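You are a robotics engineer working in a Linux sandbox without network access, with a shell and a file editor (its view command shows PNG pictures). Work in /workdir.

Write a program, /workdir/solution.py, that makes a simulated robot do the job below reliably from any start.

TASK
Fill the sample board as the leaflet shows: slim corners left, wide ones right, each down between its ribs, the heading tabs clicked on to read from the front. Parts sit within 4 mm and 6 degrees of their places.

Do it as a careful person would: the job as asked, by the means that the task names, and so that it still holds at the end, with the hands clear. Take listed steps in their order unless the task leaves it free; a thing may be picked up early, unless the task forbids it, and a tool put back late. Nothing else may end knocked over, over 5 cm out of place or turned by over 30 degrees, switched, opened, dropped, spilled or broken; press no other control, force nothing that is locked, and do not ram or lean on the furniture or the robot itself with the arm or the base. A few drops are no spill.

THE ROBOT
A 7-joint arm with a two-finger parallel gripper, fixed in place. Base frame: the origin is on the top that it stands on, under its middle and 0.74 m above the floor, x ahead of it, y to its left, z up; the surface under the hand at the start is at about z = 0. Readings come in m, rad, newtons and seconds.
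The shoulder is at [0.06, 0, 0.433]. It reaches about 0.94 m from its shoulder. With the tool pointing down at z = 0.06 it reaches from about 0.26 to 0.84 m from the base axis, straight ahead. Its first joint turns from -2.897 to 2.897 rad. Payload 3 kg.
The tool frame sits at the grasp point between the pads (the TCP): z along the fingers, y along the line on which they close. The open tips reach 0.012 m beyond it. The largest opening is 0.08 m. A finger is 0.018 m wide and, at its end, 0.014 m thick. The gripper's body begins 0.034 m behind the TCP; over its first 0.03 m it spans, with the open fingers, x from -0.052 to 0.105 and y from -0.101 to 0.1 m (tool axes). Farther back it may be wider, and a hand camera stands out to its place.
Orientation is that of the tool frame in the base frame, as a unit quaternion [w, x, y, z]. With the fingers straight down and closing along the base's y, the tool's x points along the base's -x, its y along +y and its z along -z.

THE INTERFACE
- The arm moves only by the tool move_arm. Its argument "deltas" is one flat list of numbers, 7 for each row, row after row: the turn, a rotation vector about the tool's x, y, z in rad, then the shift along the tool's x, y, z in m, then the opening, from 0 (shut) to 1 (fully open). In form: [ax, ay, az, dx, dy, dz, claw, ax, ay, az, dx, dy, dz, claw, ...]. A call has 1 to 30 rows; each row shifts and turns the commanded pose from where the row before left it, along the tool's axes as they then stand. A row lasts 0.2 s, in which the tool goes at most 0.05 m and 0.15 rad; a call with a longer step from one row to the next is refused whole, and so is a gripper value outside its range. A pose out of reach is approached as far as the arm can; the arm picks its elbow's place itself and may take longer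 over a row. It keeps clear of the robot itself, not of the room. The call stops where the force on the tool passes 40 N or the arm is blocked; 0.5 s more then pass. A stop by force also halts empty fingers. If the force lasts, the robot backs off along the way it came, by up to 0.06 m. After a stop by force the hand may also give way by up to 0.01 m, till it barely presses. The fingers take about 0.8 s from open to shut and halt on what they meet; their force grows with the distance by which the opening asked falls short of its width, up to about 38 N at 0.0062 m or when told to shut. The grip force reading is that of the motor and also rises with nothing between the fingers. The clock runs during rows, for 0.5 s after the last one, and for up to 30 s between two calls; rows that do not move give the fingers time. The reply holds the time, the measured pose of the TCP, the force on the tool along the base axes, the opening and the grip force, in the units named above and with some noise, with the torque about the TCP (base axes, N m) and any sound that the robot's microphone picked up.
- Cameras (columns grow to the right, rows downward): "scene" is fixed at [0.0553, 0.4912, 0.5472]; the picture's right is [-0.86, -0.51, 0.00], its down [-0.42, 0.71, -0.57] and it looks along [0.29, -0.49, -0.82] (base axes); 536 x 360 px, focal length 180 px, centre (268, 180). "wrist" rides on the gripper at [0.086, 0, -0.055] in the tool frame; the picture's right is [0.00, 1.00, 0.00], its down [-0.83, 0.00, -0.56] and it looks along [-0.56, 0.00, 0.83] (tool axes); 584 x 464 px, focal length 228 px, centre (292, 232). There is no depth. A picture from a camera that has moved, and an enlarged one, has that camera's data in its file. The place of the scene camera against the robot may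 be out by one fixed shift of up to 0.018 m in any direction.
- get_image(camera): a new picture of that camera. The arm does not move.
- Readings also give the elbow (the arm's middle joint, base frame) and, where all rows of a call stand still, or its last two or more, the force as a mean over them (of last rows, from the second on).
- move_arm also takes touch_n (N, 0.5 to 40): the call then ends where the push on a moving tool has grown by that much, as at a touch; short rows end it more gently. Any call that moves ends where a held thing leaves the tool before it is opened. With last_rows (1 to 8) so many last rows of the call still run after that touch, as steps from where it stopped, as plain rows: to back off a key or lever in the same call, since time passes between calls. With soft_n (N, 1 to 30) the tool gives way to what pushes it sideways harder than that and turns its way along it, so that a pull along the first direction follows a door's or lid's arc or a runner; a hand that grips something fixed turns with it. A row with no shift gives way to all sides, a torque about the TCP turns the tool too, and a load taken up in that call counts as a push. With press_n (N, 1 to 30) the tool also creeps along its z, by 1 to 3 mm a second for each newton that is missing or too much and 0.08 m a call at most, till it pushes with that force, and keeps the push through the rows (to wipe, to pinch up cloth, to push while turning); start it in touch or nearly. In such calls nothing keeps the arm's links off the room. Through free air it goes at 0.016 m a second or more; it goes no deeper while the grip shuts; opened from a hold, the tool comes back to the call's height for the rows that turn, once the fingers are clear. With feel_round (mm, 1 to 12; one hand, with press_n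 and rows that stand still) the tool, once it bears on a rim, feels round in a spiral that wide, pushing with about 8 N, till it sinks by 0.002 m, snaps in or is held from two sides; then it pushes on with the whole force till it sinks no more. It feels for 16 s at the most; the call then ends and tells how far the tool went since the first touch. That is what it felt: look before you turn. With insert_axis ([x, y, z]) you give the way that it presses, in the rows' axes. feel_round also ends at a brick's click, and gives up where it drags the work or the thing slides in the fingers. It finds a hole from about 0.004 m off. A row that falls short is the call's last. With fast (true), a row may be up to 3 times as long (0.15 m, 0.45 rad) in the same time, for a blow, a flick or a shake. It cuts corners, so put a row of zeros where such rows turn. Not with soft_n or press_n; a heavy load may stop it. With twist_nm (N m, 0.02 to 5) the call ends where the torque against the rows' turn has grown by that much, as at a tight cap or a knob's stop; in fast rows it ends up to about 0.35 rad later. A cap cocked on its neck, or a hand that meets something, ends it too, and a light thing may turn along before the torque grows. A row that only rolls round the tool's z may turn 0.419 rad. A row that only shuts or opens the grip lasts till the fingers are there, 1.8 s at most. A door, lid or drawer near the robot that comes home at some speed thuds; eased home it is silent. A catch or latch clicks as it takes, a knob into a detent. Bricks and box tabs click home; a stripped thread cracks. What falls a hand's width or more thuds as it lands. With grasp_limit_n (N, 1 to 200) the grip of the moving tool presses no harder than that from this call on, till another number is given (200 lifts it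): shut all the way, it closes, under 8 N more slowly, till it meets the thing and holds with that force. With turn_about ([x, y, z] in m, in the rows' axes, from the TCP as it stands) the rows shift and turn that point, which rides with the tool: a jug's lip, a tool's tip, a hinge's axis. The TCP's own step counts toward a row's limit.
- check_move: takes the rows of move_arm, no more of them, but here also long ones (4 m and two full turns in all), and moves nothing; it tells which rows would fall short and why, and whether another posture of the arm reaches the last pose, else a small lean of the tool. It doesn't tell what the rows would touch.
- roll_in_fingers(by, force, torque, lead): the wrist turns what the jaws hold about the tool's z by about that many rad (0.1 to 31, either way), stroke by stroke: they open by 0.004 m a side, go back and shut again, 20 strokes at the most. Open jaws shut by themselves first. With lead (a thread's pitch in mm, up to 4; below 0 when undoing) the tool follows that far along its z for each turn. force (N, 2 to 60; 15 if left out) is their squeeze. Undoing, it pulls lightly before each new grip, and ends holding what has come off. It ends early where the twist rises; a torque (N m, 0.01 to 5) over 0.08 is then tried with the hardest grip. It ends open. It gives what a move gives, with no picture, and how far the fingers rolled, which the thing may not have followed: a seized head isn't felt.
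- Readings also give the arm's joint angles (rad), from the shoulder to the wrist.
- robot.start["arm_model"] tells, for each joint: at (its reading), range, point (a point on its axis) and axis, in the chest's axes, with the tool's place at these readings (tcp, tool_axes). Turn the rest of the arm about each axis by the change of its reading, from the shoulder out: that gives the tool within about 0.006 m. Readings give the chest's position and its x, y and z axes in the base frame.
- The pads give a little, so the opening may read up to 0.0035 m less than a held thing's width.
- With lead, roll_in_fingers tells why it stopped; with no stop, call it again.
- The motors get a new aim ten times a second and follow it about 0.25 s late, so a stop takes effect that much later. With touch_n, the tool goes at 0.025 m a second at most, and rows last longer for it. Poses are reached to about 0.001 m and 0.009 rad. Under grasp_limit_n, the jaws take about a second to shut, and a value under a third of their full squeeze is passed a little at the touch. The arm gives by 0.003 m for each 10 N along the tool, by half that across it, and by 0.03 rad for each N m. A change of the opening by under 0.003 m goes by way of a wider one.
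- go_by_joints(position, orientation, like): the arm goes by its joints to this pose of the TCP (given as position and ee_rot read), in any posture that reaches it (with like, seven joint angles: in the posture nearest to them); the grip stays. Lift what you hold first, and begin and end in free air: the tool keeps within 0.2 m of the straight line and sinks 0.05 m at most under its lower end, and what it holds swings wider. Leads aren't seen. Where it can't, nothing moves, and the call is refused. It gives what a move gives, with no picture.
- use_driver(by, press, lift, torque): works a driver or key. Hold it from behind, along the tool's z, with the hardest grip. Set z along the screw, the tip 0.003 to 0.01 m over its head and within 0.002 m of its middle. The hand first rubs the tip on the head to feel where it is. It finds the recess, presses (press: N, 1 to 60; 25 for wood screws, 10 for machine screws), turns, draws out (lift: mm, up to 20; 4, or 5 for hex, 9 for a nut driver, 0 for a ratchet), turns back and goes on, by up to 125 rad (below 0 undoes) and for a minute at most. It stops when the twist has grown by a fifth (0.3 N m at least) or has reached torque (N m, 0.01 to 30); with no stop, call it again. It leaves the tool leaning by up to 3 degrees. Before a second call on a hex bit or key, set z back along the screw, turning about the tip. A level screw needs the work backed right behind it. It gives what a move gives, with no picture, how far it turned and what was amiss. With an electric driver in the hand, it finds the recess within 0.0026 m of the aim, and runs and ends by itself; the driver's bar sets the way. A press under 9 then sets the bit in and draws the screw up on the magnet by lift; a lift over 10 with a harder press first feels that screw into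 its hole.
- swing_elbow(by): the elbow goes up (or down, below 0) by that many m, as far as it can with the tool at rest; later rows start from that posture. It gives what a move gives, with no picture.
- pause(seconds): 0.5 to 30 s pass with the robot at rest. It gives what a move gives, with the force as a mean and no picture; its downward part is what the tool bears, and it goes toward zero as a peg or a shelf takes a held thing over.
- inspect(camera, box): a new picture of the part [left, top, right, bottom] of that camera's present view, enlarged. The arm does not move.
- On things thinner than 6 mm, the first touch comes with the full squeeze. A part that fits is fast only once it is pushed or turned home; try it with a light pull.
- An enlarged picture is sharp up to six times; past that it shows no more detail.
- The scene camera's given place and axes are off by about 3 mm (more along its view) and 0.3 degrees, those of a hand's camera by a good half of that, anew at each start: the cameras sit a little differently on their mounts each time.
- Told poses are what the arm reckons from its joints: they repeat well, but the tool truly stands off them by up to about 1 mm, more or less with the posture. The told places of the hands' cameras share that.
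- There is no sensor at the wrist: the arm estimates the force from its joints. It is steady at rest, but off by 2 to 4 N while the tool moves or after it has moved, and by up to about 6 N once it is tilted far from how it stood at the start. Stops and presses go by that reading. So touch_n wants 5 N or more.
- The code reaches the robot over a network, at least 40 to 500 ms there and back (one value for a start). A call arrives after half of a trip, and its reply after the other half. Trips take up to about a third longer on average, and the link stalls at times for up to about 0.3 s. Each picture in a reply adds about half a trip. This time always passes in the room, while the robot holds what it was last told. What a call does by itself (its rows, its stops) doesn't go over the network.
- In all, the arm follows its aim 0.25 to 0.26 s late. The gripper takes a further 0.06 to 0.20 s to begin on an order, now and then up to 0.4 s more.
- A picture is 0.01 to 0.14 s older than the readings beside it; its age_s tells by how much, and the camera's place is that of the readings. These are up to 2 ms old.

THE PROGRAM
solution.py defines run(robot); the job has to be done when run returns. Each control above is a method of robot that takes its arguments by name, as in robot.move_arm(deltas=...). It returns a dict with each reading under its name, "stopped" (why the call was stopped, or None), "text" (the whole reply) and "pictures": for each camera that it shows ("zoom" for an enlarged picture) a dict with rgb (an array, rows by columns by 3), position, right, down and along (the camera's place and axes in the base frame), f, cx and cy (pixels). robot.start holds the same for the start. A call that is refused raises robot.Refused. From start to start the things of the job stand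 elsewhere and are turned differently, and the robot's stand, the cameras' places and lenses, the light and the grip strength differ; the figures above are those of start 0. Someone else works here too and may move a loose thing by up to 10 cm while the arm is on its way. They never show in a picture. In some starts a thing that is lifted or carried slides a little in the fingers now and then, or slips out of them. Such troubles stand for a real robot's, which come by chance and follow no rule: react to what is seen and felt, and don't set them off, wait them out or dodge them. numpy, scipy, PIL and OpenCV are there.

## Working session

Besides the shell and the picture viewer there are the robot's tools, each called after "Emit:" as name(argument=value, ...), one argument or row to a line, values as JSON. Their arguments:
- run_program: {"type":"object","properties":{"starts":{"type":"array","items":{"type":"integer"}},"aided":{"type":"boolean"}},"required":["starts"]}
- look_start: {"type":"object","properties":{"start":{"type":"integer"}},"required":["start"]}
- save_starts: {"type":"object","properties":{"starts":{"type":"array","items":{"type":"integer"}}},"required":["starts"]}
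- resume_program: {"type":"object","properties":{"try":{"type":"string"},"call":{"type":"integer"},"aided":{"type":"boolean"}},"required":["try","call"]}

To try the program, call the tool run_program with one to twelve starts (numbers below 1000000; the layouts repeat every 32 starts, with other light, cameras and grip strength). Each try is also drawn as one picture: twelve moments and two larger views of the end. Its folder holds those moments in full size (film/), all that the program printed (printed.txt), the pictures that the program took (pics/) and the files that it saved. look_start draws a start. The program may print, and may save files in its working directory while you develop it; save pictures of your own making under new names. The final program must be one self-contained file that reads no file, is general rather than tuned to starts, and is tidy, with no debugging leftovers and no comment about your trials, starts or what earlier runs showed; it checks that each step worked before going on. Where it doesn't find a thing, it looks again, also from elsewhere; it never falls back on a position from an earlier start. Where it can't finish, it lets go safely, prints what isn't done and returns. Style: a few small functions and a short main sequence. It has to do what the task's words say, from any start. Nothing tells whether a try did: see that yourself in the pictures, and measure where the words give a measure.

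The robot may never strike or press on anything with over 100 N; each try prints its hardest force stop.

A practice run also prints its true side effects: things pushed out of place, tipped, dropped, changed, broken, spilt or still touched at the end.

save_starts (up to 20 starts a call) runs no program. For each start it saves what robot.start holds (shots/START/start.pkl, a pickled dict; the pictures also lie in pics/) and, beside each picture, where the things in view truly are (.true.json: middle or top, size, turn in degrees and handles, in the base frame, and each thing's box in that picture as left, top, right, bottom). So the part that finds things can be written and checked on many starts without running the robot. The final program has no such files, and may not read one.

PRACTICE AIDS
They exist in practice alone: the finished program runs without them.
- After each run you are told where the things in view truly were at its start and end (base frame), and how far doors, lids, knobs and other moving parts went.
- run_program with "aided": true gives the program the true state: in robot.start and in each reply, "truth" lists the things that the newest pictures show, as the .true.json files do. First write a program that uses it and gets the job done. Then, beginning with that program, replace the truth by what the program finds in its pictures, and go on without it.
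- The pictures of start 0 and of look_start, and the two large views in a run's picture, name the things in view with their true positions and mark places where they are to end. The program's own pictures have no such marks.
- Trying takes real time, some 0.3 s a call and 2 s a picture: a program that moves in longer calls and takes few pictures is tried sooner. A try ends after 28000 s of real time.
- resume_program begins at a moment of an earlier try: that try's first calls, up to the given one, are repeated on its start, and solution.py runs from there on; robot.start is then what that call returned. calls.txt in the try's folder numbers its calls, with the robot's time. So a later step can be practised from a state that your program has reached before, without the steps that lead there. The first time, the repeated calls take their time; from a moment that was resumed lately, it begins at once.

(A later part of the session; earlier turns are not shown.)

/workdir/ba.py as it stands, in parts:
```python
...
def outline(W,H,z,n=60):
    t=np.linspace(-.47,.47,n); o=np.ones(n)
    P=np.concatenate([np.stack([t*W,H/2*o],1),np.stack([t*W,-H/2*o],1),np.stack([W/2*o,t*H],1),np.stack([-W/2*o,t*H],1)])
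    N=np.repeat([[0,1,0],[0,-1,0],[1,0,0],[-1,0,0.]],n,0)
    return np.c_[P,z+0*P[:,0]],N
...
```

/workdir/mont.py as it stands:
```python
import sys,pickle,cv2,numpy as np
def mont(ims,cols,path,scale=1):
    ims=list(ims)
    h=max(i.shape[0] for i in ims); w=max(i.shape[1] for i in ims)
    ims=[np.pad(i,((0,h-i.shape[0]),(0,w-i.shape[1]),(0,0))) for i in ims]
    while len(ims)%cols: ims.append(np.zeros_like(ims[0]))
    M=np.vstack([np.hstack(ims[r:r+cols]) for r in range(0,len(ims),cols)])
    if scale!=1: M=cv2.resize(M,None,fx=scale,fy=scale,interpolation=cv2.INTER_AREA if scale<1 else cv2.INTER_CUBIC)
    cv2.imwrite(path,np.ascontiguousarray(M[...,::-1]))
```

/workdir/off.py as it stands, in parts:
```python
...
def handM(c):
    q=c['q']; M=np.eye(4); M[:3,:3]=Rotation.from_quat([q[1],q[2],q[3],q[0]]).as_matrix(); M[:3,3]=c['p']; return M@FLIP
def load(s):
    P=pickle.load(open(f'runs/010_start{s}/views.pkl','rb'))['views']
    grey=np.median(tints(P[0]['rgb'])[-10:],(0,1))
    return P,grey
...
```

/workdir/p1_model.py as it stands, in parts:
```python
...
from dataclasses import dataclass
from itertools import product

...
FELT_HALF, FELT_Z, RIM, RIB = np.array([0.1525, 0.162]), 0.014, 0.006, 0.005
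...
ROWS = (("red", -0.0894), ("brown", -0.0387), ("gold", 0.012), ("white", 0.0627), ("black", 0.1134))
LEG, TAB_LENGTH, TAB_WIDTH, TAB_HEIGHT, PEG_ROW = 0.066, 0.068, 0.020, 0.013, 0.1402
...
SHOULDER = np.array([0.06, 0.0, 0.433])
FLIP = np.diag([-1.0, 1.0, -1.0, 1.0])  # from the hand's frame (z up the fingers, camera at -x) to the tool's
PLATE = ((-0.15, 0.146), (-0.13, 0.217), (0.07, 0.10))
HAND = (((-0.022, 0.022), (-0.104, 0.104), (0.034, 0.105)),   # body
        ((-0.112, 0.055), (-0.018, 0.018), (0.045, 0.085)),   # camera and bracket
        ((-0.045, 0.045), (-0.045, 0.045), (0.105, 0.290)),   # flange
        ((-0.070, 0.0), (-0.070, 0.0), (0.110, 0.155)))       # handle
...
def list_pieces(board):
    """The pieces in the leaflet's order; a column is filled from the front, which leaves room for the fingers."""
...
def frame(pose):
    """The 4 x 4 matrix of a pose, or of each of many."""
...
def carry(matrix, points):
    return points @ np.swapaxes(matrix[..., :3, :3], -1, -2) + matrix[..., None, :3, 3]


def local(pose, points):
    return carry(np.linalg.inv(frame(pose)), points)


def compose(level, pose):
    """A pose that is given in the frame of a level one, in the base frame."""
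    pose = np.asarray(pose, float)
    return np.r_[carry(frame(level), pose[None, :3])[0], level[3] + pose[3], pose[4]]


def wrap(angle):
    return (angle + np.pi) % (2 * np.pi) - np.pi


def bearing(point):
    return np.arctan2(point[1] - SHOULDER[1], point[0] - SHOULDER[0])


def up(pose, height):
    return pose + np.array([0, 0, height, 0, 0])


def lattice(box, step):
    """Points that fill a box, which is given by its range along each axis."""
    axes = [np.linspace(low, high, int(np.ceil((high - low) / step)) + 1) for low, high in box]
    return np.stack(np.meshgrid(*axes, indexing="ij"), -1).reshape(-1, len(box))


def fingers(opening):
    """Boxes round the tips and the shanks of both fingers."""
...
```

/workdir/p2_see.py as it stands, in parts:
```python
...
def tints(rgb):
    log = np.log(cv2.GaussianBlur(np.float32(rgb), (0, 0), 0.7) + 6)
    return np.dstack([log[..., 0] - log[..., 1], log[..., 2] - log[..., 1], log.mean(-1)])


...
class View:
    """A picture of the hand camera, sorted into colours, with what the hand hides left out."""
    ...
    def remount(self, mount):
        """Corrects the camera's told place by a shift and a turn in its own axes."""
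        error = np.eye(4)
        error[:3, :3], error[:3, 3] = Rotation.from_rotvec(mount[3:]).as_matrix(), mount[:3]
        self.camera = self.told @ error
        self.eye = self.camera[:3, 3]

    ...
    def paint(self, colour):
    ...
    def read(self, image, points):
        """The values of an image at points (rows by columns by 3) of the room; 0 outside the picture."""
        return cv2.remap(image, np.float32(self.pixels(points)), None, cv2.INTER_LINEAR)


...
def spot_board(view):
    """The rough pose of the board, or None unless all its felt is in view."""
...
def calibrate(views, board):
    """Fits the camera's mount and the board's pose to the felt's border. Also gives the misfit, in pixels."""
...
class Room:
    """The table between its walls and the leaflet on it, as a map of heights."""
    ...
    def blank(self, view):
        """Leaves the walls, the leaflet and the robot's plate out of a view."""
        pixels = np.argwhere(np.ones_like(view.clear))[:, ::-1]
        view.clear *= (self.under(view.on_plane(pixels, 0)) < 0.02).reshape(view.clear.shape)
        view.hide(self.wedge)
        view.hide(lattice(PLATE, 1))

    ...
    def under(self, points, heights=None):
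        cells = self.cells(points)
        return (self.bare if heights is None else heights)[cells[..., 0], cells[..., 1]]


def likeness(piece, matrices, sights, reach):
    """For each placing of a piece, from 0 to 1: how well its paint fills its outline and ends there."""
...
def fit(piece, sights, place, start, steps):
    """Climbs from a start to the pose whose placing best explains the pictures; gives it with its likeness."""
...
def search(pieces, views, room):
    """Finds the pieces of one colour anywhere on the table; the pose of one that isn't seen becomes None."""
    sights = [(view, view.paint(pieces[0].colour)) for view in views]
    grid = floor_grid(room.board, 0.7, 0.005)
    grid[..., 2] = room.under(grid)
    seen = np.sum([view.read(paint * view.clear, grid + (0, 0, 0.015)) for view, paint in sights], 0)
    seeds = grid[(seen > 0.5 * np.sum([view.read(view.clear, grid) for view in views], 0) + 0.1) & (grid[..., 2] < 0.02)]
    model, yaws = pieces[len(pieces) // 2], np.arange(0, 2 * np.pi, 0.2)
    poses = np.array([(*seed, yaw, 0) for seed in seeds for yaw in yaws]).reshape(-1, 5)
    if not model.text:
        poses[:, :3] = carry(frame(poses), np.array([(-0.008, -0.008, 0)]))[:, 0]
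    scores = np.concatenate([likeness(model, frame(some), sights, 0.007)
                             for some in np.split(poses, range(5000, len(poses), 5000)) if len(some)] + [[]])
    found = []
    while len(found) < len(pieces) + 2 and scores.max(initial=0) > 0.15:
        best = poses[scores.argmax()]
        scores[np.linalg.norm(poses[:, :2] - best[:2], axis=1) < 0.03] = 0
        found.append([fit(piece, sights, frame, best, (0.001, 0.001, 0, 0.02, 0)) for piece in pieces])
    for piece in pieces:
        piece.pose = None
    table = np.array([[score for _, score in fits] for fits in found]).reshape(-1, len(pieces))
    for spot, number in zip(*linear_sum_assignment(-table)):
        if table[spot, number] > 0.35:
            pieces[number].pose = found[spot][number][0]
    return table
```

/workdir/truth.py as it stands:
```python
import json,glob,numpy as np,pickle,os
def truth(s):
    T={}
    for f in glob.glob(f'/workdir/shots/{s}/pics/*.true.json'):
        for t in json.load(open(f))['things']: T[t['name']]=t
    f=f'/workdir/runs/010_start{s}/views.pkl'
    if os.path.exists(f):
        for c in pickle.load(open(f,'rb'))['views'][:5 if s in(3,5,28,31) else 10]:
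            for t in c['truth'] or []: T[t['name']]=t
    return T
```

```bash
cd /workdir
python - <<'E'
s=open('p2_see.py').read()
s=s.replace('''    return table


''','''

def refit(piece, view, place, start, spread, steps):
    """Fits a piece in one close view, beginning anywhere within spread of start; None if it isn't there."""
    sights = [(view, view.paint(piece.colour))]
    scale = np.where(steps, steps, 1)
    trials = start + scale * lattice([(-r, r) for r in np.divide(spread, scale)], 5)
    best = trials[likeness(piece, place(trials), sights, 0.006).argmax()]
    pose, score = fit(piece, sights, place, best, steps)
    return pose if score > 0.45 else None


''')
open('p2_see.py','w').write(s)
E
cat > p3_plan.py <<'E'
# ---------------------------------------------------------------- planning

@dataclass(eq=False)
class Grasp:
    pose: np.ndarray  # of the hand, in the piece's frame
    width: float
    opening: float
    exact: bool  # whether it leaves room to put the piece in its place


def list_grasps(piece):
    """The ways to hold a piece, best first: by its length, or else across it, if need be askew."""
    w, quarter = piece.width, np.pi / 2
    if piece.text:
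        lengthwise = [(0, 0, yaw) for yaw in (0, np.pi)]
        across = [(0, y, yaw) for y in (0, 0.02, -0.02) for yaw in (quarter, -quarter)]
    else:
        lengthwise = [spot for v, turn in ((w / 2, 0), (w / 2, np.pi), (0.004, 0))
                      for spot in ((LEG / 2, v, turn - quarter), (v, LEG / 2, turn + np.pi))]
        across = [spot for u, turn in product((w + 0.014, 0.056), (np.pi, 0))
                  for spot in ((u, w / 2, turn), (w / 2, u, turn + quarter))]
    kinds = [(lengthwise, TAB_LENGTH if piece.text else LEG, 0), (across, w, 0)]
    grasps = []
    for spots, width, skew in kinds + [(across, w, skew) for skew in (0.35, -0.35, 0.7, -0.7)]:
        exact = spots is lengthwise
        opening = min(width / np.cos(skew) + 0.018 * abs(np.tan(skew)) + 0.013, 0.08)
        for pitch, (x, y, yaw) in product((0, 0.3, 0.55, -0.25, 0.8), spots):
            tips = RIB + 0.001 if exact and not piece.text else 0.003
            lift = (0.006 * np.sin(pitch), 0, tips + 0.012 * np.cos(pitch) + 0.009 * abs(np.sin(pitch)), 0, pitch)
            grasps.append(Grasp(compose((x, y, 0, yaw + skew, 0), lift), width, opening, exact))
    return grasps


def hover(pose, piece_pose):
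    """A hand's pose, raised till the piece clears the others."""
    return up(pose, max(0.042 - piece_pose[2], 0.025))


def wrist(poses):
    """The middle and the axis of the arm's wrist joint."""
    lean = frame(poses)[..., :3, 2]
    top = poses[..., :3] + 0.207 * lean
    axis = np.cross(lean, (top - SHOULDER) * (1, 1, 0))
    axis /= np.linalg.norm(axis, axis=-1, keepdims=True)
    return top + 0.088 * np.cross(lean, axis), axis


def cramped(poses):
    """Whether the elbow would have to fold up to its stop."""
    return np.linalg.norm(wrist(poses)[0] - SHOULDER, axis=-1).min() < 0.235


def outward(pose, distance):
    return pose + distance * np.array([np.cos(bearing(pose)), np.sin(bearing(pose)), 0, 0, 0])


def roll(pose):
    """The hand's turn against the arm, 0 in the middle of the last joint's range."""
    return wrap(pose[3] - bearing(pose) - np.pi / 4)


def route(room, start, end):
    """A way that bends round the robot's base and turns the hand well off the walls and the leaflet."""
    def in_the_open(pose):
        pose = outward(pose, max(0.35 - np.hypot(*(pose[:2] - SHOULDER[:2])), 0))
        if room:
            x, y, _ = local(room.axes, pose[None, :3])[0]
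            pose[:2] = compose(room.axes, (min(x, room.foot - 0.1), np.clip(y, room.right + 0.16, room.left - 0.16), 0, 0, 0))[:2]
        pose[2] = max(0.095, min(start[2], end[2]))
        return pose

    ends = [(np.hypot(*(p[:2] - SHOULDER[:2])), bearing(p), roll(p), p[4]) for p in (in_the_open(start), in_the_open(end))]
    arc = [(SHOULDER[0] + r * np.cos(a), r * np.sin(a), 0, a + turn + np.pi / 4, pitch) for r, a, turn, pitch in np.linspace(*ends, 6)]
    return [in_the_open(np.array(pose)) for pose in arc] + [end]


def refine(poses, step, turn):
    """The same way in steps of at most this length and turn."""
    way = [poses[0]]
    for pose in poses[1:]:
        change = pose - way[-1]
        change[3] = wrap(change[3])
        count = int(max(np.linalg.norm(change[:3]) / step, np.linalg.norm(change[3:]) / turn)) + 1
        way += list(way[-1] + np.outer(np.arange(1, count + 1) / count, change))
    return np.array(way)


def rim_points(piece):
    """Points along the lower and the upper edge of a piece."""
    ring = np.linspace(piece.outline[:, :2], np.roll(piece.outline[:, :2], -1, 0), 9).reshape(-1, 2)
    return np.r_[np.c_[ring, np.full(len(ring), 0.002)], np.c_[ring, np.full(len(ring), 0.017)]]


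def height_map(room, pieces):
    heights = room.bare.copy()
    for piece in sorted((piece for piece in pieces if piece.pose is not None), key=lambda piece: piece.pose[2]):
        cells = room.cells(carry(frame(piece.pose), piece.outline[:, :3]))[:, ::-1].copy()
        top = piece.pose[2] + piece.outline[:, 2].max() + 0.002
        cv2.fillPoly(heights, [cells], top)
        cv2.polylines(heights, [cells], True, top, 4)
    return heights


def is_free(room, heights, points):
    low, high = np.transpose(PLATE)
    in_plate = ((points > low - 0.006) & (points < high + 0.006)).all(-1)
    return not (in_plate | (points[..., 2] < room.under(points, heights))).any()


def is_clear(room, heights, poses, opening, load=np.zeros((0, 3))):
    """Whether the hand, the wrist and a load (points in the hand's frame) can go along these poses."""
    way = refine(poses, 0.02, 0.2)
    if cramped(way) or max(abs(roll(pose)) for pose in way) > 2.75:
        return False
    middle, axis = wrist(way)
    joint = middle[:, None] + axis[:, None] * np.linspace(-0.13, 0.13, 5)[:, None] - (0, 0, 0.055)
    hand = np.concatenate([lattice(box, 0.02) for box in HAND] + [lattice(box, 0.006) for box in fingers(opening)] + [load])
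    return is_free(room, heights, joint) and all(is_free(room, heights, carry(frame(pose), hand)) for pose in way[::-1])


E
cat > p4_act.py <<'E'
# ---------------------------------------------------------------- acting

class Trouble(Exception):
    """A step has not worked."""


class Arm:
    """Moves the hand through poses, always counting from where it was last measured."""

    def __init__(self, robot):
        self.robot, self.opening = robot, 0.08
        self.note(robot.start)

    def note(self, reply):
        self.reply, self.width = reply, reply["gripper_width"]
        tool = np.eye(4)
        tool[:3, :3], tool[:3, 3] = Rotation.from_quat(np.roll(reply["ee_rot"], -1)).as_matrix(), reply["position"]
        self.hand = tool @ FLIP
        yaw, pitch, _ = Rotation.from_matrix(self.hand[:3, :3]).as_euler("ZYX")
        self.pose = np.r_[reply["position"], yaw, pitch]

    def rows(self, poses):
        tools = np.r_[[self.hand], frame(poses)] @ FLIP
        steps = np.linalg.inv(tools[:-1]) @ tools[1:]
        turns = Rotation.from_matrix(steps[:, :3, :3]).as_rotvec()
        return np.c_[turns, steps[:, :3, 3], np.full(len(steps), self.opening / 0.08)].ravel().tolist()

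    def reaches(self, poses):
        try:
            return "every row is in reach" in self.robot.check_move(deltas=self.rows(poses))["text"]
        except self.robot.Refused:
            return False

    def attempt(self, poses, step=0.04, **options):
        """Goes as far along the poses as it can; tells whether it got to the last."""
        way = refine([self.pose, *poses], step, 0.125)[1:]
        for stretch in np.array_split(way, -(-len(way) // 30)):
            self.note(self.robot.move_arm(deltas=self.rows(stretch), **options))
            miss = self.pose - stretch[-1]
            if self.reply["stopped"] or np.linalg.norm(miss[:3]) > 0.008 or abs(wrap(miss[3])) > 0.06:
                return False
        return True

    def go(self, poses, **options):
        if not self.attempt(poses, **options):
            raise Trouble(f"the arm did not arrive ({self.reply['stopped'] or 'it fell short'})")

    def grip(self, opening):
        self.opening = opening
        self.note(self.robot.move_arm(deltas=[0] * 6 + [opening / 0.08]))


class Job:
    """What is known of the place, and the steps that are taken in it."""

    def __init__(self, robot):
        self.arm, self.room, self.pieces = Arm(robot), None, []
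        self.grey, self.mount = None, np.zeros(6)

    def look(self):
        picture = self.arm.robot.get_image(camera="wrist")["pictures"]["wrist"]
        if self.grey is None:  # the gripper's grey body fills the picture's last rows
            self.grey = np.median(tints(picture["rgb"])[-10:], (0, 1))
        return View(picture, self.arm.hand, self.arm.width, self.grey, self.mount)

    def look_from(self, pose):
        while cramped(outward(pose, -0.015)):
            pose = outward(pose, 0.01)
        self.arm.go(route(self.room, self.arm.pose, pose))
        return self.look()

    def find_board(self):
        """Finds the board from above and calibrates the camera on it; gives its pose and the views."""
        self.arm.go([up(self.arm.pose, max(0.3 - self.arm.pose[2], 0))])
        for y in (0.05, 0.18, -0.08):
            first = self.look_from(np.array([0.38, y, 0.34, 0, 0.45]))
            board = spot_board(first)
            if board is not None:
                views = [first] + [self.look_from(compose(board, pose)) for pose in BOARD_VIEWS]
                self.mount, board, misfit = calibrate(views, board)
                if misfit < 0.3:
                    return board, views
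        raise Trouble("the board was not found")

    def look_round(self, board, shift=0.0):
        return [self.look_from(compose(board, np.add(pose, (shift, 0, 0, 0, 0)))) for pose in TABLE_VIEWS]

    def find_pieces(self, views):
        for view in views:
            view.remount(self.mount)
            self.room.blank(view)
        for colour in dict.fromkeys(piece.colour for piece in self.pieces):
            search([piece for piece in self.pieces if piece.colour == colour], views, self.room)

    def survey(self, shift=0.0):
        board = self.room.board
        self.find_pieces(self.look_round(board, shift) + [self.look_from(compose(board, pose)) for pose in BOARD_VIEWS[:1]])

    def begin(self):
        board, views = self.find_board()
        views += self.look_round(board)
        for view in views:
            view.remount(self.mount)
        self.room, self.pieces = Room(views, board), list_pieces(board)
        self.find_pieces(views)

    def recheck(self, piece, expected):
        """Measures a piece from close by."""
        rise = 0.001 * (expected[2] > 0.005)
        piece.pose = refit(piece, self.look(), frame, expected, (0.015, 0.015, 0, 0.2, 0), (0.001, 0.001, rise, 0.02, 0))
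        if piece.pose is None:
            raise Trouble(f"the {piece.name} is not where it was")

    def choose(self, piece):
        """A grasp and a target: the piece's place, else the rib behind it, else a spot to take it from anew."""
        room, heights = self.room, height_map(self.room, self.pieces)
        others = height_map(room, [other for other in self.pieces if other is not piece])
        grasps, rim = list_grasps(piece), rim_points(piece)

        def way(grasp, start, pose):
            hand = compose(pose, grasp.pose)
            return route(room, start, hover(hand, pose)) + [hand]

        @cache
        def can_take(grasp):
            approach = way(grasp, self.arm.pose, piece.pose)
            return is_clear(room, heights, approach, grasp.opening) and self.arm.reaches(approach)

        def can_bring(grasp, source, target):
            hand = compose(source, grasp.pose)
            trip = [hand, hover(hand, source)] + way(grasp, hover(hand, source), target)
            return (is_clear(room, others, trip[-2:], grasp.opening)
                    and is_clear(room, others, trip, grasp.opening, local(grasp.pose, rim))
                    and self.arm.reaches(way(grasp, self.arm.pose, source)[:-1] + trip))

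        targets = [piece.goal] + [behind(piece, back) for back in (0.012, 0.02, 0.028, 0.036) if is_slidable(piece)]
        for target, grasp in product(targets, grasps):
            if grasp.exact and can_take(grasp) and can_bring(grasp, piece.pose, target):
                return grasp, target
        usable = list(islice(filter(can_take, grasps), 4))
        for spot, grasp in product(islice(free_spots(room, others, piece), 25 * bool(usable)), usable):
            if can_bring(grasp, piece.pose, spot) and any(can_bring(then, spot, piece.goal) for then in grasps[:4] if then.exact):
                return grasp, spot
        raise Trouble(f"there is no way to take the {piece.name} to its place")

    def pick(self, piece, grasp):
        """Takes hold of a piece and lifts it; gives False if a close look shows that a new plan is needed."""
        planned, self.arm.opening = piece.pose, grasp.opening
        self.arm.go(route(self.room, self.arm.pose, hover(compose(planned, grasp.pose), planned)))
        self.recheck(piece, planned)
        if np.linalg.norm(piece.pose[:2] - planned[:2]) > 0.006 or abs(wrap(piece.pose[3] - planned[3])) > 0.1:
            return False
        hand = compose(piece.pose, grasp.pose)
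        self.arm.go([up(hand, 0.02), hand], touch_n=7)
        self.arm.grip(0)
        if not -0.005 < self.arm.width - grasp.width < grasp.opening - grasp.width - 0.006:
            self.arm.grip(grasp.opening)
            raise Trouble(f"the fingers missed the {piece.name}")
        self.arm.go([hover(hand, piece.pose)], step=0.015)
        return True

    def put(self, piece, grasp, target):
        hand = compose(target, grasp.pose)
        self.arm.go(route(self.room, self.arm.pose, hover(hand, target)))
        in_hand = np.linalg.inv(frame(grasp.pose))
        spread = (0.015, 0, 0.005, 0 if grasp.exact else 0.8, 0.2)
        held = refit(piece, self.look(), lambda poses: frame(poses) @ in_hand, self.arm.pose, spread,
                     (0.001, 0.001, 0.001, 0.02, 0.02))
        if held is None:
            raise Trouble(f"the {piece.name} is not in the hand")
        slip = held - self.arm.pose
        hand = hand - slip * (1, 1, 0, 1, 0)
        self.arm.go([hover(hand, target), up(hand, 0.016)], step=0.02)
        self.arm.attempt([up(hand, 0.009), up(hand, -0.002)], step=0.004, touch_n=6)
        if piece.text and target is piece.goal:
            self.press(hand)
        self.arm.grip(grasp.opening)
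        self.arm.go([hover(hand, target)], step=0.015)
        self.recheck(piece, target)

    def press(self, hand):
        self.arm.attempt([self.arm.pose] * 10, press_n=25, feel_round=3)

    def slide(self, piece):
        """Pushes a corner that lies behind its slot into it, the fingers astride its apex."""
        heights = height_map(self.room, [other for other in self.pieces if other is not piece])
        ahead = np.r_[piece.goal[:3], self.room.board[3], 0]
        back = local(ahead, piece.pose[None, :3])[0, 0]
        for pitch, opening in product((0.15, 0.35, 0.55), (0.04, 0.025)):
            lead, drop = 0.009 * np.cos(pitch) + 0.012 * np.sin(pitch), 0.012 * np.cos(pitch) + 0.009 * np.sin(pitch)
            end = compose(ahead, (lead - opening / 2, 0, RIB + 0.002 + drop, 0, pitch))
            start = compose(ahead, (lead - opening / 2 + back + 0.01, 0, RIB + 0.002 + drop, 0, pitch))
            approach = route(self.room, self.arm.pose, up(start, 0.025))
            if is_clear(self.room, heights, approach + [start, end], opening) and self.arm.reaches(approach + [start, end]):
                self.arm.opening = opening
                self.arm.go(approach)
                self.arm.go([start], touch_n=7)
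                self.arm.attempt([end], step=0.004, touch_n=7)
                self.arm.go([start, up(start, 0.025)], step=0.015)
                self.recheck(piece, piece.goal)
                return True
        return False

    def let_go(self):
        """Sets down whatever the hand may hold, and raises the hand."""
        if self.arm.opening == 0 and self.arm.width > 0.005:
            self.arm.attempt([up(self.arm.pose, 0.016 - self.arm.pose[2])], touch_n=6)
            self.arm.grip(min(self.arm.width + 0.008, 0.08))
        self.arm.attempt([up(self.arm.pose, max(0.065 - self.arm.pose[2], 0))], step=0.015)

    def settle(self, piece):
        """Works on a piece till it is seen in its place, looking round afresh after any trouble."""
        for attempt in range(8):
            try:
                if piece.pose is None:
                    self.survey(shift=0.04 * (attempt % 3 - 1))
                elif is_home(piece):
                    return
                elif not (lies_behind(piece) and self.slide(piece)):
                    grasp, target = self.choose(piece)
                    if self.pick(piece, grasp):
                        self.put(piece, grasp, target)
            except Trouble as trouble:
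                print(f"Trying again: {trouble}.")
                self.let_go()
                piece.pose = None


BOARD_VIEWS = ((0.05, 0, 0.28, 0, 0.45), (0.03, 0, 0.24, -1.0, 0.4), (0, 0, 0.24, 1.5, 0.4))
TABLE_VIEWS = ((-0.02, 0.28, 0.26, 0, 0.5), (0.2, 0.28, 0.28, 0, 0.3), (0.2, -0.28, 0.28, 0, 0.3), (0, -0.28, 0.26, 0, 0.5))


def behind(piece, back):
    return compose(piece.goal, (-back * 0.5 ** 0.5, -back * 0.5 ** 0.5, RIB, 0, 0))


def is_slidable(piece):
    """Whether the rib behind its slot is broad enough to lay it on."""
    return not piece.text and piece.colour != ROWS[-1][0]


def lies_behind(piece):
    x, y, _ = local(piece.goal, piece.pose[None, :3])[0]
    return is_slidable(piece) and -0.062 < x + y < 0 and abs(x - y) < 0.01 and abs(wrap(piece.pose[3] - piece.goal[3])) < 0.15


def is_home(piece):
    if piece.pose is None:
        return False
    miss = carry(frame(piece.pose), piece.outline[:, :3]) - carry(frame(piece.goal), piece.outline[:, :3])
    return np.linalg.norm(miss, axis=1).max() < 0.0045


def free_spots(room, heights, piece):
    """Poses on the bare table with room all round the piece, in easy reach, the nearest first."""
    spots = lattice(((0.1, 0.6), (-0.6, 0.6), (0, 0), (piece.goal[3],) * 2, (0, 0)), 0.025)
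    spots = spots[np.abs(np.hypot(*(spots[:, :2] - SHOULDER[:2]).T) - 0.4) < 0.12]
    room_needed = (rim_points(piece)[:, None] + lattice(((-0.012, 0.012), (-0.012, 0.012), (0, 0)), 0.012)).reshape(-1, 3)
    for spot in spots[np.argsort(np.linalg.norm(spots[:, :2] - piece.pose[:2], axis=1))]:
        if np.linalg.norm(spot[:2] - piece.pose[:2]) > 0.04 and is_free(room, heights, carry(frame(spot), room_needed)):
            yield spot


def run(robot):
    job = Job(robot)
    try:
        job.begin()
        for piece in job.pieces:
            job.settle(piece)
        job.survey()
    except Trouble as trouble:
        print(f"Stopped: {trouble}.")
        job.let_go()
    left = [piece.name for piece in job.pieces if not is_home(piece)]
    print("Not done: " + ", ".join(left) if left else "The board is filled.")
E
sed -i 's/^from itertools import product/from functools import cache\nfrom itertools import islice, product/' p1_model.py
cat > dbg.py <<'E'


# ======== dev only
import pickle as _pk, time as _t, traceback as _tb
_LOG = open("log.txt", "w"); _REC = []; _ST = {"truth": None, "n": 0, "pic": 0}
def _log(*a): print(f"[{_ST['n']}]", *a, file=_LOG, flush=True)
def _mm(p): return None if p is None else "(%.1f %.1f %.1f %.1f° %.1f°)" % (p[0]*1e3, p[1]*1e3, p[2]*1e3, np.degrees(wrap(p[3])), np.degrees(p[4]))
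def _true(piece):
    name = piece.colour + " heading tab" if piece.text else piece.name + " sample"
    for t in _ST["truth"] or []:
        if t["name"] == name:
            a = np.radians(t["yaw"] + 90); c = np.array(t["centre"]); tilt = np.radians(t["tilt"])
            if piece.text: return np.array([c[0], c[1], c[2] - .0065, wrap(a), tilt])
            return np.array([*(c[:2] + np.array([np.cos(a), np.sin(a)]) * (.0467 + .707 * piece.width) / 2), c[2] - .0085, wrap(a + .75 * np.pi), tilt])
class _Proxy:
    def __init__(s, r): s.r = r; s.start = r.start; s.Refused = r.Refused
    def __getattr__(s, k):
        def f(**kw):
            _ST["n"] += 1
            out = getattr(s.r, k)(**kw)
            if k in ("get_image", "inspect"): _ST["truth"] = out.get("truth"); _ST["pic"] += 1; _ST["last"] = out["pictures"]
            elif k == "check_move":
                if "every row is in reach" not in out["text"]: _log("  check:", out["text"][:150].replace("\n", " "))
            else:
                extra = [l for l in out["text"].split("\n") if not l.startswith(("clock", "position", "ee_rot", "wrist_force", "ft_torque", "gripper_width", "grip_force", "joint angles", "elbow", "chest", "mean force"))]
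                _log(" ", k, len(kw.get("deltas", [])) // 7, {a: b for a, b in kw.items() if a != "deltas"} or "", np.round(np.array(out["position"]) * 1e3, 1).tolist(), "w%.1f" % (out["gripper_width"] * 1e3), "F", np.round(out["wrist_force"]).tolist(), "q4 %.2f" % out["joint angles"][3], out["stopped"] or "", " ".join(extra)[:260])
            return out
        return f
def _wrap(owner, name, after):
    old = owner[name] if isinstance(owner, dict) else getattr(owner, name)
    def new(*a, **k):
        out = old(*a, **k); after(out, *a, **k); return out
    if isinstance(owner, dict): owner[name] = new
    else: setattr(owner, name, new)
_G = globals()
def _a_fit(out, *a): _ST["score"] = out[1]; _ST["fit"] = out[0]
_wrap(_G, "fit", _a_fit)
def _a_refit(out, piece, view, place, start, *a):
    M = place(_ST["fit"][None])[0]; e = np.r_[M[:3, 3], np.arctan2(M[1, 0], M[0, 0]), np.arccos(min(M[2, 2], 1))]; T = _true(piece)
    _log("refit", piece.name, "pic", _ST["pic"], "score %.2f" % _ST["score"], "moved", _mm(_ST["fit"] - start), "err", None if T is None else _mm(e - T), "true-goal", None if T is None or np.linalg.norm(T[:2] - piece.goal[:2]) > .06 else _mm(T - piece.goal))
    _REC.append(dict(kind="refit", pic=_ST["pic"], piece=piece.name, start=start, fit=_ST["fit"], M=M, M0=place(start[None])[0], true=T, held=place is not frame, args=a))
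_wrap(_G, "refit", _a_refit)
def _a_look(out, job): _REC.append(dict(kind="look", pic=_ST["pic"], picture=_ST["last"]["wrist"], hand=job.arm.hand, width=job.arm.width, truth=_ST["truth"]))
_wrap(Job, "look", _a_look)
_wrap(Job, "choose", lambda out, job, p: _log("CHOOSE", p.name, "at", _mm(p.pose), "grasp", _mm(out[0].pose), "w", out[0].width, "to", "goal" if out[1] is p.goal else _mm(out[1])))
def _a_find(out, job, views):
    _ST["job"] = job
    _log("FOUND", "; ".join(f"{p.name}:{_mm(p.pose - p.goal if p.pose is not None and np.linalg.norm(p.pose[:2]-p.goal[:2])<.02 else p.pose)}" for p in job.pieces))
_wrap(Job, "find_pieces", _a_find)
_wrap(_G, "calibrate", lambda out, *a: _log("CAL", np.round(out[0] * 1e3, 1), _mm(out[1]), round(out[2], 3)))
_run = run
def run(robot):
    global print
    import builtins
    def print(*a, **k):
        builtins.print(*a, **k)
        if "file" not in k: _log("PRINT", *a)
    t0 = _t.process_time()
    try: _run(_Proxy(robot))
    except Exception: _log(_tb.format_exc()); print(_tb.format_exc()[-400:])
    _log("cpu", _t.process_time() - t0)
    job = _ST.get("job")
    if job: _pk.dump(dict(rec=_REC, grey=job.grey, mount=job.mount, board=job.room.board), open("rec.pkl", "wb"))
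E
cat > build.sh <<'E'
#!/bin/bash
cd /workdir
if [ "$1" = final ]; then cat p[0-9]_*.py > solution.py; else cat p[0-9]_*.py dbg.py > solution.py; fi
python -c "import ast;ast.parse(open('solution.py').read())" && wc -l solution.py
E
chmod +x build.sh; ./build.sh
cat > t2.py <<'E'
from off import *
class FakeArm:
    def reaches(s,p): assert len(p)<=30; return True
for s in (1,27,7,24):
    P,grey=load(s)
    V=[View(c,handM(c),.08,grey,np.zeros(6)) for i,c in enumerate(P) if i not in(4,5)]
    b=spot_board(V[0]);m,b,e=calibrate(V[:4],b)
    for v in V: v.remount(m)
    job=Job.__new__(Job); job.mount=m; job.room=Room(V,b); job.pieces=list_pieces(b); job.find_pieces(V); job.arm=FakeArm(); job.arm.pose=np.array([.4,0,.26,0,.5])
    print(s)
    for p in job.pieces:
        for k in range(2):
            t=time.time()
            try: g,tg=job.choose(p)
            except Trouble as e: print(e); p.pose=p.goal; break
            if tg is not p.goal or g.pose[4]: print('  ',p.name,p.pose.round(3),g.pose.round(3),g.width,'goal' if tg is p.goal else tg.round(3),round(time.time()-t,1))
            job.arm.pose=hover(compose(tg,g.pose),tg); p.pose=tg
            if tg[2]>0: p.pose=p.goal; break
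E
python t2.py
```

```text
823 solution.py
1
   slim black corner [ 0.318 -0.029  0.     2.51   0.   ] [ 0.033  0.004  0.02  -1.571  0.3  ] 0.066 goal 0.0
   medium red corner [ 0.399 -0.014  0.     2.295  0.   ] [ 0.033  0.005  0.021 -1.571  0.55 ] 0.066 goal 0.1
   medium brown corner [ 0.469 -0.014  0.     2.38   0.   ] [ 0.033  0.007  0.02  -1.571  0.3  ] 0.066 goal 0.0
   medium black corner [ 0.207 -0.1    0.     1.99   0.   ] [ 0.033  0.004  0.021 -1.571  0.8  ] 0.066 goal 0.0
there is no way to take the wide red corner to its place
there is no way to take the wide brown corner to its place
   slim tab [ 0.541 -0.157  0.     0.16   0.   ] [0.002 0.    0.017 0.    0.3  ] 0.068 goal 0.0
there is no way to take the medium tab to its place
27
   slim black corner [0.23  0.019 0.    2.195 0.   ] [ 0.033  0.002  0.021 -1.571  0.8  ] 0.066 goal 0.0
   medium red corner [0.352 0.028 0.    2.33  0.   ] [ 0.033  0.007  0.02  -1.571  0.3  ] 0.066 goal 0.0
   medium brown corner [0.421 0.035 0.    2.38  0.   ] [ 0.033  0.007  0.02  -1.571  0.3  ] 0.066 goal 0.0
   medium black corner [ 0.263 -0.128  0.     2.115  0.   ] [ 0.033  0.005  0.021 -1.571  0.55 ] 0.066 goal 0.0
there is no way to take the wide red corner to its place
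there is no way to take the wide brown corner to its place
   slim tab [ 0.496 -0.118  0.     5.215  0.   ] [-2.000e-03  0.000e+00  1.700e-02  3.142e+00  3.000e-01] 0.068 goal 0.0
   medium tab [0.539 0.561 0.    0.395 0.   ] [-1.000e-03  3.000e-03  1.800e-02  1.921e+00  5.500e-01] 0.02 [ 0.425  0.05   0.    -0.008  0.   ] 0.2
   wide tab [0.539 0.014 0.    0.545 0.   ] [ 0.    -0.022  0.017 -1.571  0.3  ] 0.02 [ 0.5    0.     0.    -0.008  0.   ] 0.2
   wide tab [ 0.5    0.     0.    -0.008  0.   ] [-2.000e-03  0.000e+00  1.700e-02  3.142e+00  3.000e-01] 0.068 goal 0.0
7
   slim gold corner [ 0.291 -0.067  0.     2.875  0.   ] [ 0.033  0.002  0.021 -1.571  0.8  ] 0.066 goal 0.0
there is no way to take the medium black corner to its place
   wide red corner [0.541 0.586 0.    2.38  0.   ] [0.009 0.033 0.02  3.142 0.3  ] 0.066 [0.265 0.226 0.019 2.343 0.   ] 0.1
   slim tab [ 0.532 -0.064  0.    -0.035  0.   ] [0.    0.002 0.017 1.571 0.3  ] 0.02 [ 0.55  -0.025  0.    -0.013  0.   ] 0.1
   medium tab [0.609 0.63  0.    0.415 0.   ] [0.    0.003 0.018 1.571 0.55 ] 0.02 [ 0.15   0.5    0.    -0.013  0.   ] 0.1
   wide tab [0.654 0.025 0.    5.58  0.   ] [ 0.    -0.02   0.015  1.221  0.   ] 0.02 [ 0.575  0.     0.    -0.013  0.   ] 0.3
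24
   slim black corner [0.241 0.028 0.    2.21  0.   ] [ 0.033  0.003  0.021 -1.571  0.55 ] 0.066 goal 0.0
   medium red corner [0.399 0.035 0.    2.29  0.   ] [ 0.033  0.007  0.02  -1.571  0.3  ] 0.066 goal 0.0
   medium brown corner [0.469 0.035 0.    2.375 0.   ] [ 0.033  0.007  0.02  -1.571  0.3  ] 0.066 goal 0.0
there is no way to take the medium black corner to its place
there is no way to take the wide red corner to its place
   wide brown corner [0.548 0.675 0.    2.205 0.   ] [0.009 0.033 0.02  3.142 0.3  ] 0.066 [0.281 0.172 0.019 2.359 0.   ] 0.1
   slim tab [ 0.575 -0.107  0.     0.55   0.   ] [0.002 0.    0.017 0.    0.3  ] 0.068 goal 0.0
   medium tab [0.605 0.559 0.    3.255 0.   ] [ 0.    -0.023  0.018 -1.571  0.55 ] 0.02 [0.5   0.075 0.    0.003 0.   ] 0.3
   wide tab [ 0.614 -0.014  0.     0.17   0.   ] [0.    0.    0.015 1.571 0.   ] 0.02 [ 0.575 -0.05   0.     0.003  0.   ] 0.2
```

```bash
cd /workdir; cat >> off.py <<'E'
def why(room,heights,poses,opening,load=np.zeros((0,3))):
    way=refine(poses,.02,.2)
    d=np.linalg.norm(wrist(way)[0]-SHOULDER,axis=-1)
    if d.min()<.235: return f'cramped {d.min():.3f} at {way[d.argmin()].round(3)}'
    if max(abs(roll(p)) for p in way)>2.75: return 'roll'
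    middle, axis = wrist(way)
    joint = middle[:, None] + axis[:, None] * np.linspace(-0.13, 0.13, 5)[:, None] - (0, 0, 0.055)
    if not is_free(room,heights,joint): return 'joint'
    for i,pose in list(enumerate(way))[::-1]:
        for n,pts in [(f'hand{k}',lattice(b,.02)) for k,b in enumerate(HAND)]+[(f'fing{k}',lattice(b,.006)) for k,b in enumerate(fingers(opening))]+[('load',load)]:
            P=carry(frame(pose),pts)
            if not is_free(room,heights,P):
                k=(P[:,2]-room.under(P,heights)).argmin(); return f'{n} {i}/{len(way)} '+(f'{P[k].round(3)} h={room.under(P,heights)[k]:.3f}' if P[k,2]<room.under(P,heights)[k] else 'plate')
    return 'ok'
def explain(job,p,target,n=30):
    room=job.room; H=height_map(room,job.pieces); O=height_map(room,[q for q in job.pieces if q is not p])
    for g in list_grasps(p)[:n]:
        h=compose(p.pose,g.pose); a=why(room,H,route(room,job.arm.pose,hover(h,p.pose))+[h],g.opening)
        h2=compose(target,g.pose); trip=[h,hover(h,p.pose)]+route(room,hover(h,p.pose),hover(h2,target))+[h2]
        print('     ',g.pose.round(3),a,'|',why(room,O,trip,g.opening,local(g.pose,rim_points(p))) if a=='ok' else '')
def offline(s):
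    P,grey=load(s)
    V=[View(c,handM(c),.08,grey,np.zeros(6)) for i,c in enumerate(P) if i not in(4,5)]
    b=spot_board(V[0]);m,b,e=calibrate(V[:4],b)
    for v in V: v.remount(m)
    class FakeArm:
        def reaches(s,p): assert len(p)<=30; return True
    job=Job.__new__(Job); job.mount=m; job.room=Room(V,b); job.pieces=list_pieces(b); job.find_pieces(V); job.arm=FakeArm(); job.arm.pose=np.array([.4,0,.1,0,.3])
    return job
np.set_printoptions(suppress=True,linewidth=200)
E
cat > t3.py <<'E'
from off import *
job=offline(1)
for p in job.pieces[:10]: p.pose=p.goal
p=job.pieces[10]; print(p.pose,p.goal); explain(job,p,behind(p,.036),18)
for p in job.pieces[:16]: p.pose=p.goal
p=job.pieces[16]; print(p.pose); explain(job,p,p.goal,16) if p.pose is not None else 0
job=offline(7)
for p in job.pieces[:9]: p.pose=p.goal
p=job.pieces[9]; print(p.pose); 
room=job.room; H=height_map(room,job.pieces)
for g in list_grasps(p):
    if g.pose[4]>.7:
        h=compose(p.pose,g.pose)
        if abs(wrap(h[3]))<1: print(g.pose.round(3),h.round(3),why(room,H,route(room,job.arm.pose,hover(h,p.pose))+[h],g.opening))
E
python t3.py
```

```text
[0.53967047 0.48605695 0.         2.38       0.        ] [0.20434014 0.12586273 0.014      2.36903112 0.        ]
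      [ 0.033  0.011  0.018 -1.571  0.   ] hand0 35/36 [0.599 0.445 0.052] h=0.082 | 
      [0.011 0.033 0.018 3.142 0.   ] ok | cramped 0.191 at [0.209 0.11  0.062 5.511 0.   ]
      [0.033 0.011 0.018 1.571 0.   ] hand0 35/36 [0.599 0.445 0.052] h=0.082 | 
      [0.011 0.033 0.018 6.283 0.   ] hand1 34/35 [0.602 0.406 0.063] h=0.086 | 
      [ 0.033  0.004  0.018 -1.571  0.   ] hand0 35/36 [0.603 0.45  0.052] h=0.088 | 
      [0.004 0.033 0.018 3.142 0.   ] ok | cramped 0.192 at [0.214 0.105 0.062 5.511 0.   ]
      [ 0.033  0.009  0.02  -1.571  0.3  ] hand0 35/36 [0.606 0.453 0.046] h=0.092 | 
      [0.009 0.033 0.02  3.142 0.3  ] ok | cramped 0.199 at [0.211 0.109 0.064 5.511 0.3  ]
      [0.033 0.013 0.02  1.571 0.3  ] hand0 35/36 [0.59  0.436 0.059] h=0.070 | 
      [0.013 0.033 0.02  6.283 0.3  ] ok | cramped 0.194 at [0.208 0.112 0.064 8.652 0.3  ]
      [ 0.033  0.002  0.02  -1.571  0.3  ] hand0 35/36 [0.611 0.458 0.046] h=0.099 | 
      [0.002 0.033 0.02  3.142 0.3  ] hand1 34/35 [0.575 0.431 0.047] h=0.049 | 
      [ 0.033  0.008  0.021 -1.571  0.55 ] hand0 35/36 [0.611 0.458 0.038] h=0.099 | 
      [0.008 0.033 0.021 3.142 0.55 ] hand0 34/35 [0.603 0.471 0.084] h=0.088 | 
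      [0.033 0.014 0.021 1.571 0.55 ] fing0 35/36 [0.554 0.472 0.015] h=0.021 | 
      [0.014 0.033 0.021 6.283 0.55 ] ok | cramped 0.210 at [0.207 0.113 0.065 8.652 0.55 ]
      [ 0.033  0.001  0.021 -1.571  0.55 ] hand0 35/36 [0.616 0.463 0.038] h=0.106 | 
      [0.001 0.033 0.021 3.142 0.55 ] hand0 34/35 [0.609 0.466 0.084] h=0.096 | 
[0.66559304 0.53129111 0.         0.52       0.        ]
      [0.    0.    0.015 0.    0.   ] joint | 
      [0.    0.    0.015 3.142 0.   ] joint | 
      [0.002 0.    0.017 0.    0.3  ] joint | 
      [-0.002  0.     0.017  3.142  0.3  ] hand0 44/45 [0.725 0.446 0.056] h=0.255 | 
      [0.003 0.    0.018 0.    0.55 ] joint | 
      [-0.003  0.     0.018  3.142  0.55 ] hand0 44/45 [0.715 0.44  0.058] h=0.242 | 
      [-0.001  0.     0.017  0.    -0.25 ] hand0 44/45 [0.727 0.447 0.055] h=0.258 | 
      [ 0.001 -0.     0.017  3.142 -0.25 ] joint | 
      [0.004 0.    0.018 0.    0.8  ] joint | 
      [-0.004  0.     0.018  3.142  0.8  ] hand0 44/45 [0.706 0.434 0.057] h=0.229 | 
      [0.    0.    0.015 1.571 0.   ] joint | 
      [ 0.     0.     0.015 -1.571  0.   ] roll | 
      [0.    0.02  0.015 1.571 0.   ] joint | 
      [ 0.     0.02   0.015 -1.571  0.   ] roll | 
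      [ 0.    -0.02   0.015  1.571  0.   ] joint | 
      [ 0.    -0.02   0.015 -1.571  0.   ] roll | 
[0.21461782 0.08992459 0.         2.245      0.        ]
[ 0.033  0.004  0.021 -1.571  0.8  ] [0.191 0.113 0.021 0.674 0.8  ] hand0 28/29 plate
[0.004 0.033 0.021 3.142 0.8  ] [0.186 0.073 0.021 5.387 0.8  ] hand0 24/25 plate
[ 0.033 -0.     0.021 -1.571  0.8  ] [0.194 0.116 0.021 0.674 0.8  ] hand0 27/28 plate
[-0.     0.033  0.021  3.142  0.8  ] [0.189 0.069 0.021 5.387 0.8  ] joint
[0.027 0.008 0.018 3.142 0.8  ] [0.191 0.105 0.018 5.387 0.8  ] hand0 28/29 plate
[0.008 0.027 0.018 4.712 0.8  ] [0.188 0.08  0.018 6.957 0.8  ] hand0 24/25 plate
[0.052 0.008 0.018 3.142 0.8  ] [0.176 0.125 0.018 5.387 0.8  ] hand0 28/29 plate
[0.008 0.052 0.018 4.712 0.8  ] [0.169 0.064 0.018 6.957 0.8  ] hand0 25/26 plate
[0.027 0.007 0.018 3.492 0.8  ] [0.192 0.107 0.018 5.737 0.8  ] fing2 28/29 [0.173 0.08  0.003] h=0.019
[0.052 0.007 0.018 3.492 0.8  ] [0.177 0.126 0.018 5.737 0.8  ] hand0 28/29 plate
[0.007 0.027 0.018 4.362 0.8  ] [0.189 0.079 0.018 6.607 0.8  ] fing0 24/25 [0.178 0.105 0.003] h=0.019
[0.007 0.052 0.018 4.362 0.8  ] [0.17  0.063 0.018 6.607 0.8  ] hand1 25/26 plate
[0.028 0.006 0.018 3.842 0.8  ] [0.193 0.108 0.018 6.087 0.8  ] fing2 28/29 [0.183 0.07  0.003] h=0.019
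[0.053 0.006 0.018 3.842 0.8  ] [0.177 0.128 0.018 6.087 0.8  ] fing0 28/29 [0.183 0.166 0.003] h=0.014
[0.006 0.028 0.018 4.012 0.8  ] [0.189 0.077 0.018 6.257 0.8  ] fing0 24/25 [0.188 0.102 0.003] h=0.019
[0.006 0.053 0.018 4.012 0.8  ] [0.17  0.061 0.018 6.257 0.8  ] hand1 25/26 plate
```

```bash
cd /workdir; ls runs/010_start1 runs/010_start1/film; cat > t3.py <<'E'
from off import *
D=pickle.load(open('runs/010_start1/views.pkl','rb')); print(D['start']['arm_model'])
rows=[]
for s in (1,3,5,7,10,17,18,24,27,28,30,31):
    for c in load(s)[0]:
        H=handM(c); yaw,pitch,_=Rotation.from_matrix(H[:3,:3]).as_euler('ZYX'); p=np.r_[c['p'],yaw,pitch]
        rows.append((np.linalg.norm(wrist(p)[0]-SHOULDER),c['j'][3],c['j'][4],c['j'][5],s))
rows.sort(); print(np.round(rows[:40:1],3))
E
python t3.py
```

```text
runs/010_start1:
calls.txt
film
film.png
pics
printed.txt
solution.py
views.pkl

runs/010_start1/film:
00_0s.png
01_0s.png
02_7s.png
03_7s.png
04_14s.png
05_14s.png
06_20s.png
07_20s.png
08_25s.png
09_25s.png
10_28s.png
11_28s.png
{'at': [1.1411, -0.13073, 0.04276, 2.57262, 0.01047, 0.69883, 1.17775], 'range': [[-2.86234, 2.86234], [-1.72788, 1.72788], [-2.86234, 2.86234], [0.10472, 3.03687], [-2.86234, 2.86234], [-0.57596, 3.12414], [-3.64774, 2.07694]], 'point': [[0.06, 0.0, 0.0], [0.06, 0.0, 0.0], [0.0428, -0.0374, 0.3133], [0.0737, 0.0383, 0.3241], [0.1921, 0.3252, 0.0834], [0.1921, 0.3252, 0.0834], [0.2259, 0.4065, -0.0236]], 'axis': [[0.0, 0.0, 1.0], [-0.9091, 0.4167, 0.0], [-0.0543, -0.1185, 0.9915], [-0.9259, 0.3777, -0.0056], [0.2471, 0.5945, -0.7652], [-0.9229, 0.3851, 0.0012], [-0.0008, 0.001, -1.0]], 'slides': [False, False, False, False, False, False, False], 'tcp': [0.2259, 0.4066, -0.1236], 'tool_axes': [[-1.0, 0.0023, 0.0008], [0.0023, 1.0, 0.001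], [-0.0008, 0.001, -1.0]]}
[[ 0.17   3.033  1.573  1.117  5.   ]
 [ 0.171  3.033  1.506  1.243 28.   ]
 [ 0.175  3.033  1.314  0.59   3.   ]
 [ 0.177  3.033 -1.265  0.593 18.   ]
 [ 0.18   3.033 -1.222  0.756 31.   ]
 [ 0.214  2.965 -0.906  0.642  1.   ]
 [ 0.216  2.971 -0.815  0.579 17.   ]
 [ 0.22   2.967 -0.761  0.607 30.   ]
 [ 0.229  2.932 -0.815  0.812 28.   ]
 [ 0.235  2.911 -0.794  0.749  5.   ]
 [ 0.242  2.904 -0.691  0.578 10.   ]
 [ 0.251  2.875 -0.726  0.635 27.   ]
 [ 0.255  2.868  0.717  0.586 30.   ]
 [ 0.256  2.861 -0.733  0.6   24.   ]
 [ 0.26   2.871 -0.485  0.791 31.   ]
 [ 0.262  2.854  0.593  0.586  1.   ]
 [ 0.267  2.834  0.66   0.613 17.   ]
 [ 0.267  2.822  0.759  0.548 27.   ]
 [ 0.274  2.796  0.782  0.614 10.   ]
 [ 0.284  2.773  0.731  0.572 24.   ]
 [ 0.286  2.806 -0.127  1.084 27.   ]
 [ 0.293  2.772 -0.414  0.85   3.   ]
 [ 0.295  2.751 -0.559  0.929 18.   ]
 [ 0.295  2.779 -0.175  1.089 30.   ]
 [ 0.298  2.763  0.351  0.717 18.   ]
 [ 0.3    2.747  0.445  0.841 31.   ]
 [ 0.303  2.735  0.52   0.778  3.   ]
 [ 0.306  2.747 -0.073  1.084 10.   ]
 [ 0.307  2.738  0.229  0.878 28.   ]
 [ 0.308  2.74  -0.08   1.086 24.   ]
 [ 0.315  2.716 -0.216  1.105  1.   ]
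 [ 0.318  2.709 -0.154  1.089 17.   ]
 [ 0.318  2.602  1.094  1.496 28.   ]
 [ 0.319  2.698 -0.3    0.96   1.   ]
 [ 0.32   2.697 -0.227  0.956 30.   ]
 [ 0.322  2.691 -0.257  0.944 17.   ]
 [ 0.324  2.684  0.26   0.906  5.   ]
 [ 0.325  2.67  -0.457  0.942 31.   ]
 [ 0.325  2.67  -0.389  1.14  31.   ]
 [ 0.326  2.644 -0.707  0.6    7.   ]]
```

```bash
cd /workdir; python -c "
from mont import *
import glob
fs=['runs/010_start1/film/%s.png'%k for k in ('00_0s','02_7s','08_25s','10_28s')]
ims=[cv2.imread(f)[...,::-1] for f in fs]; print(ims[0].shape); mont(ims,2,'v/a.png')"
```

```text
(400, 640, 3)
```

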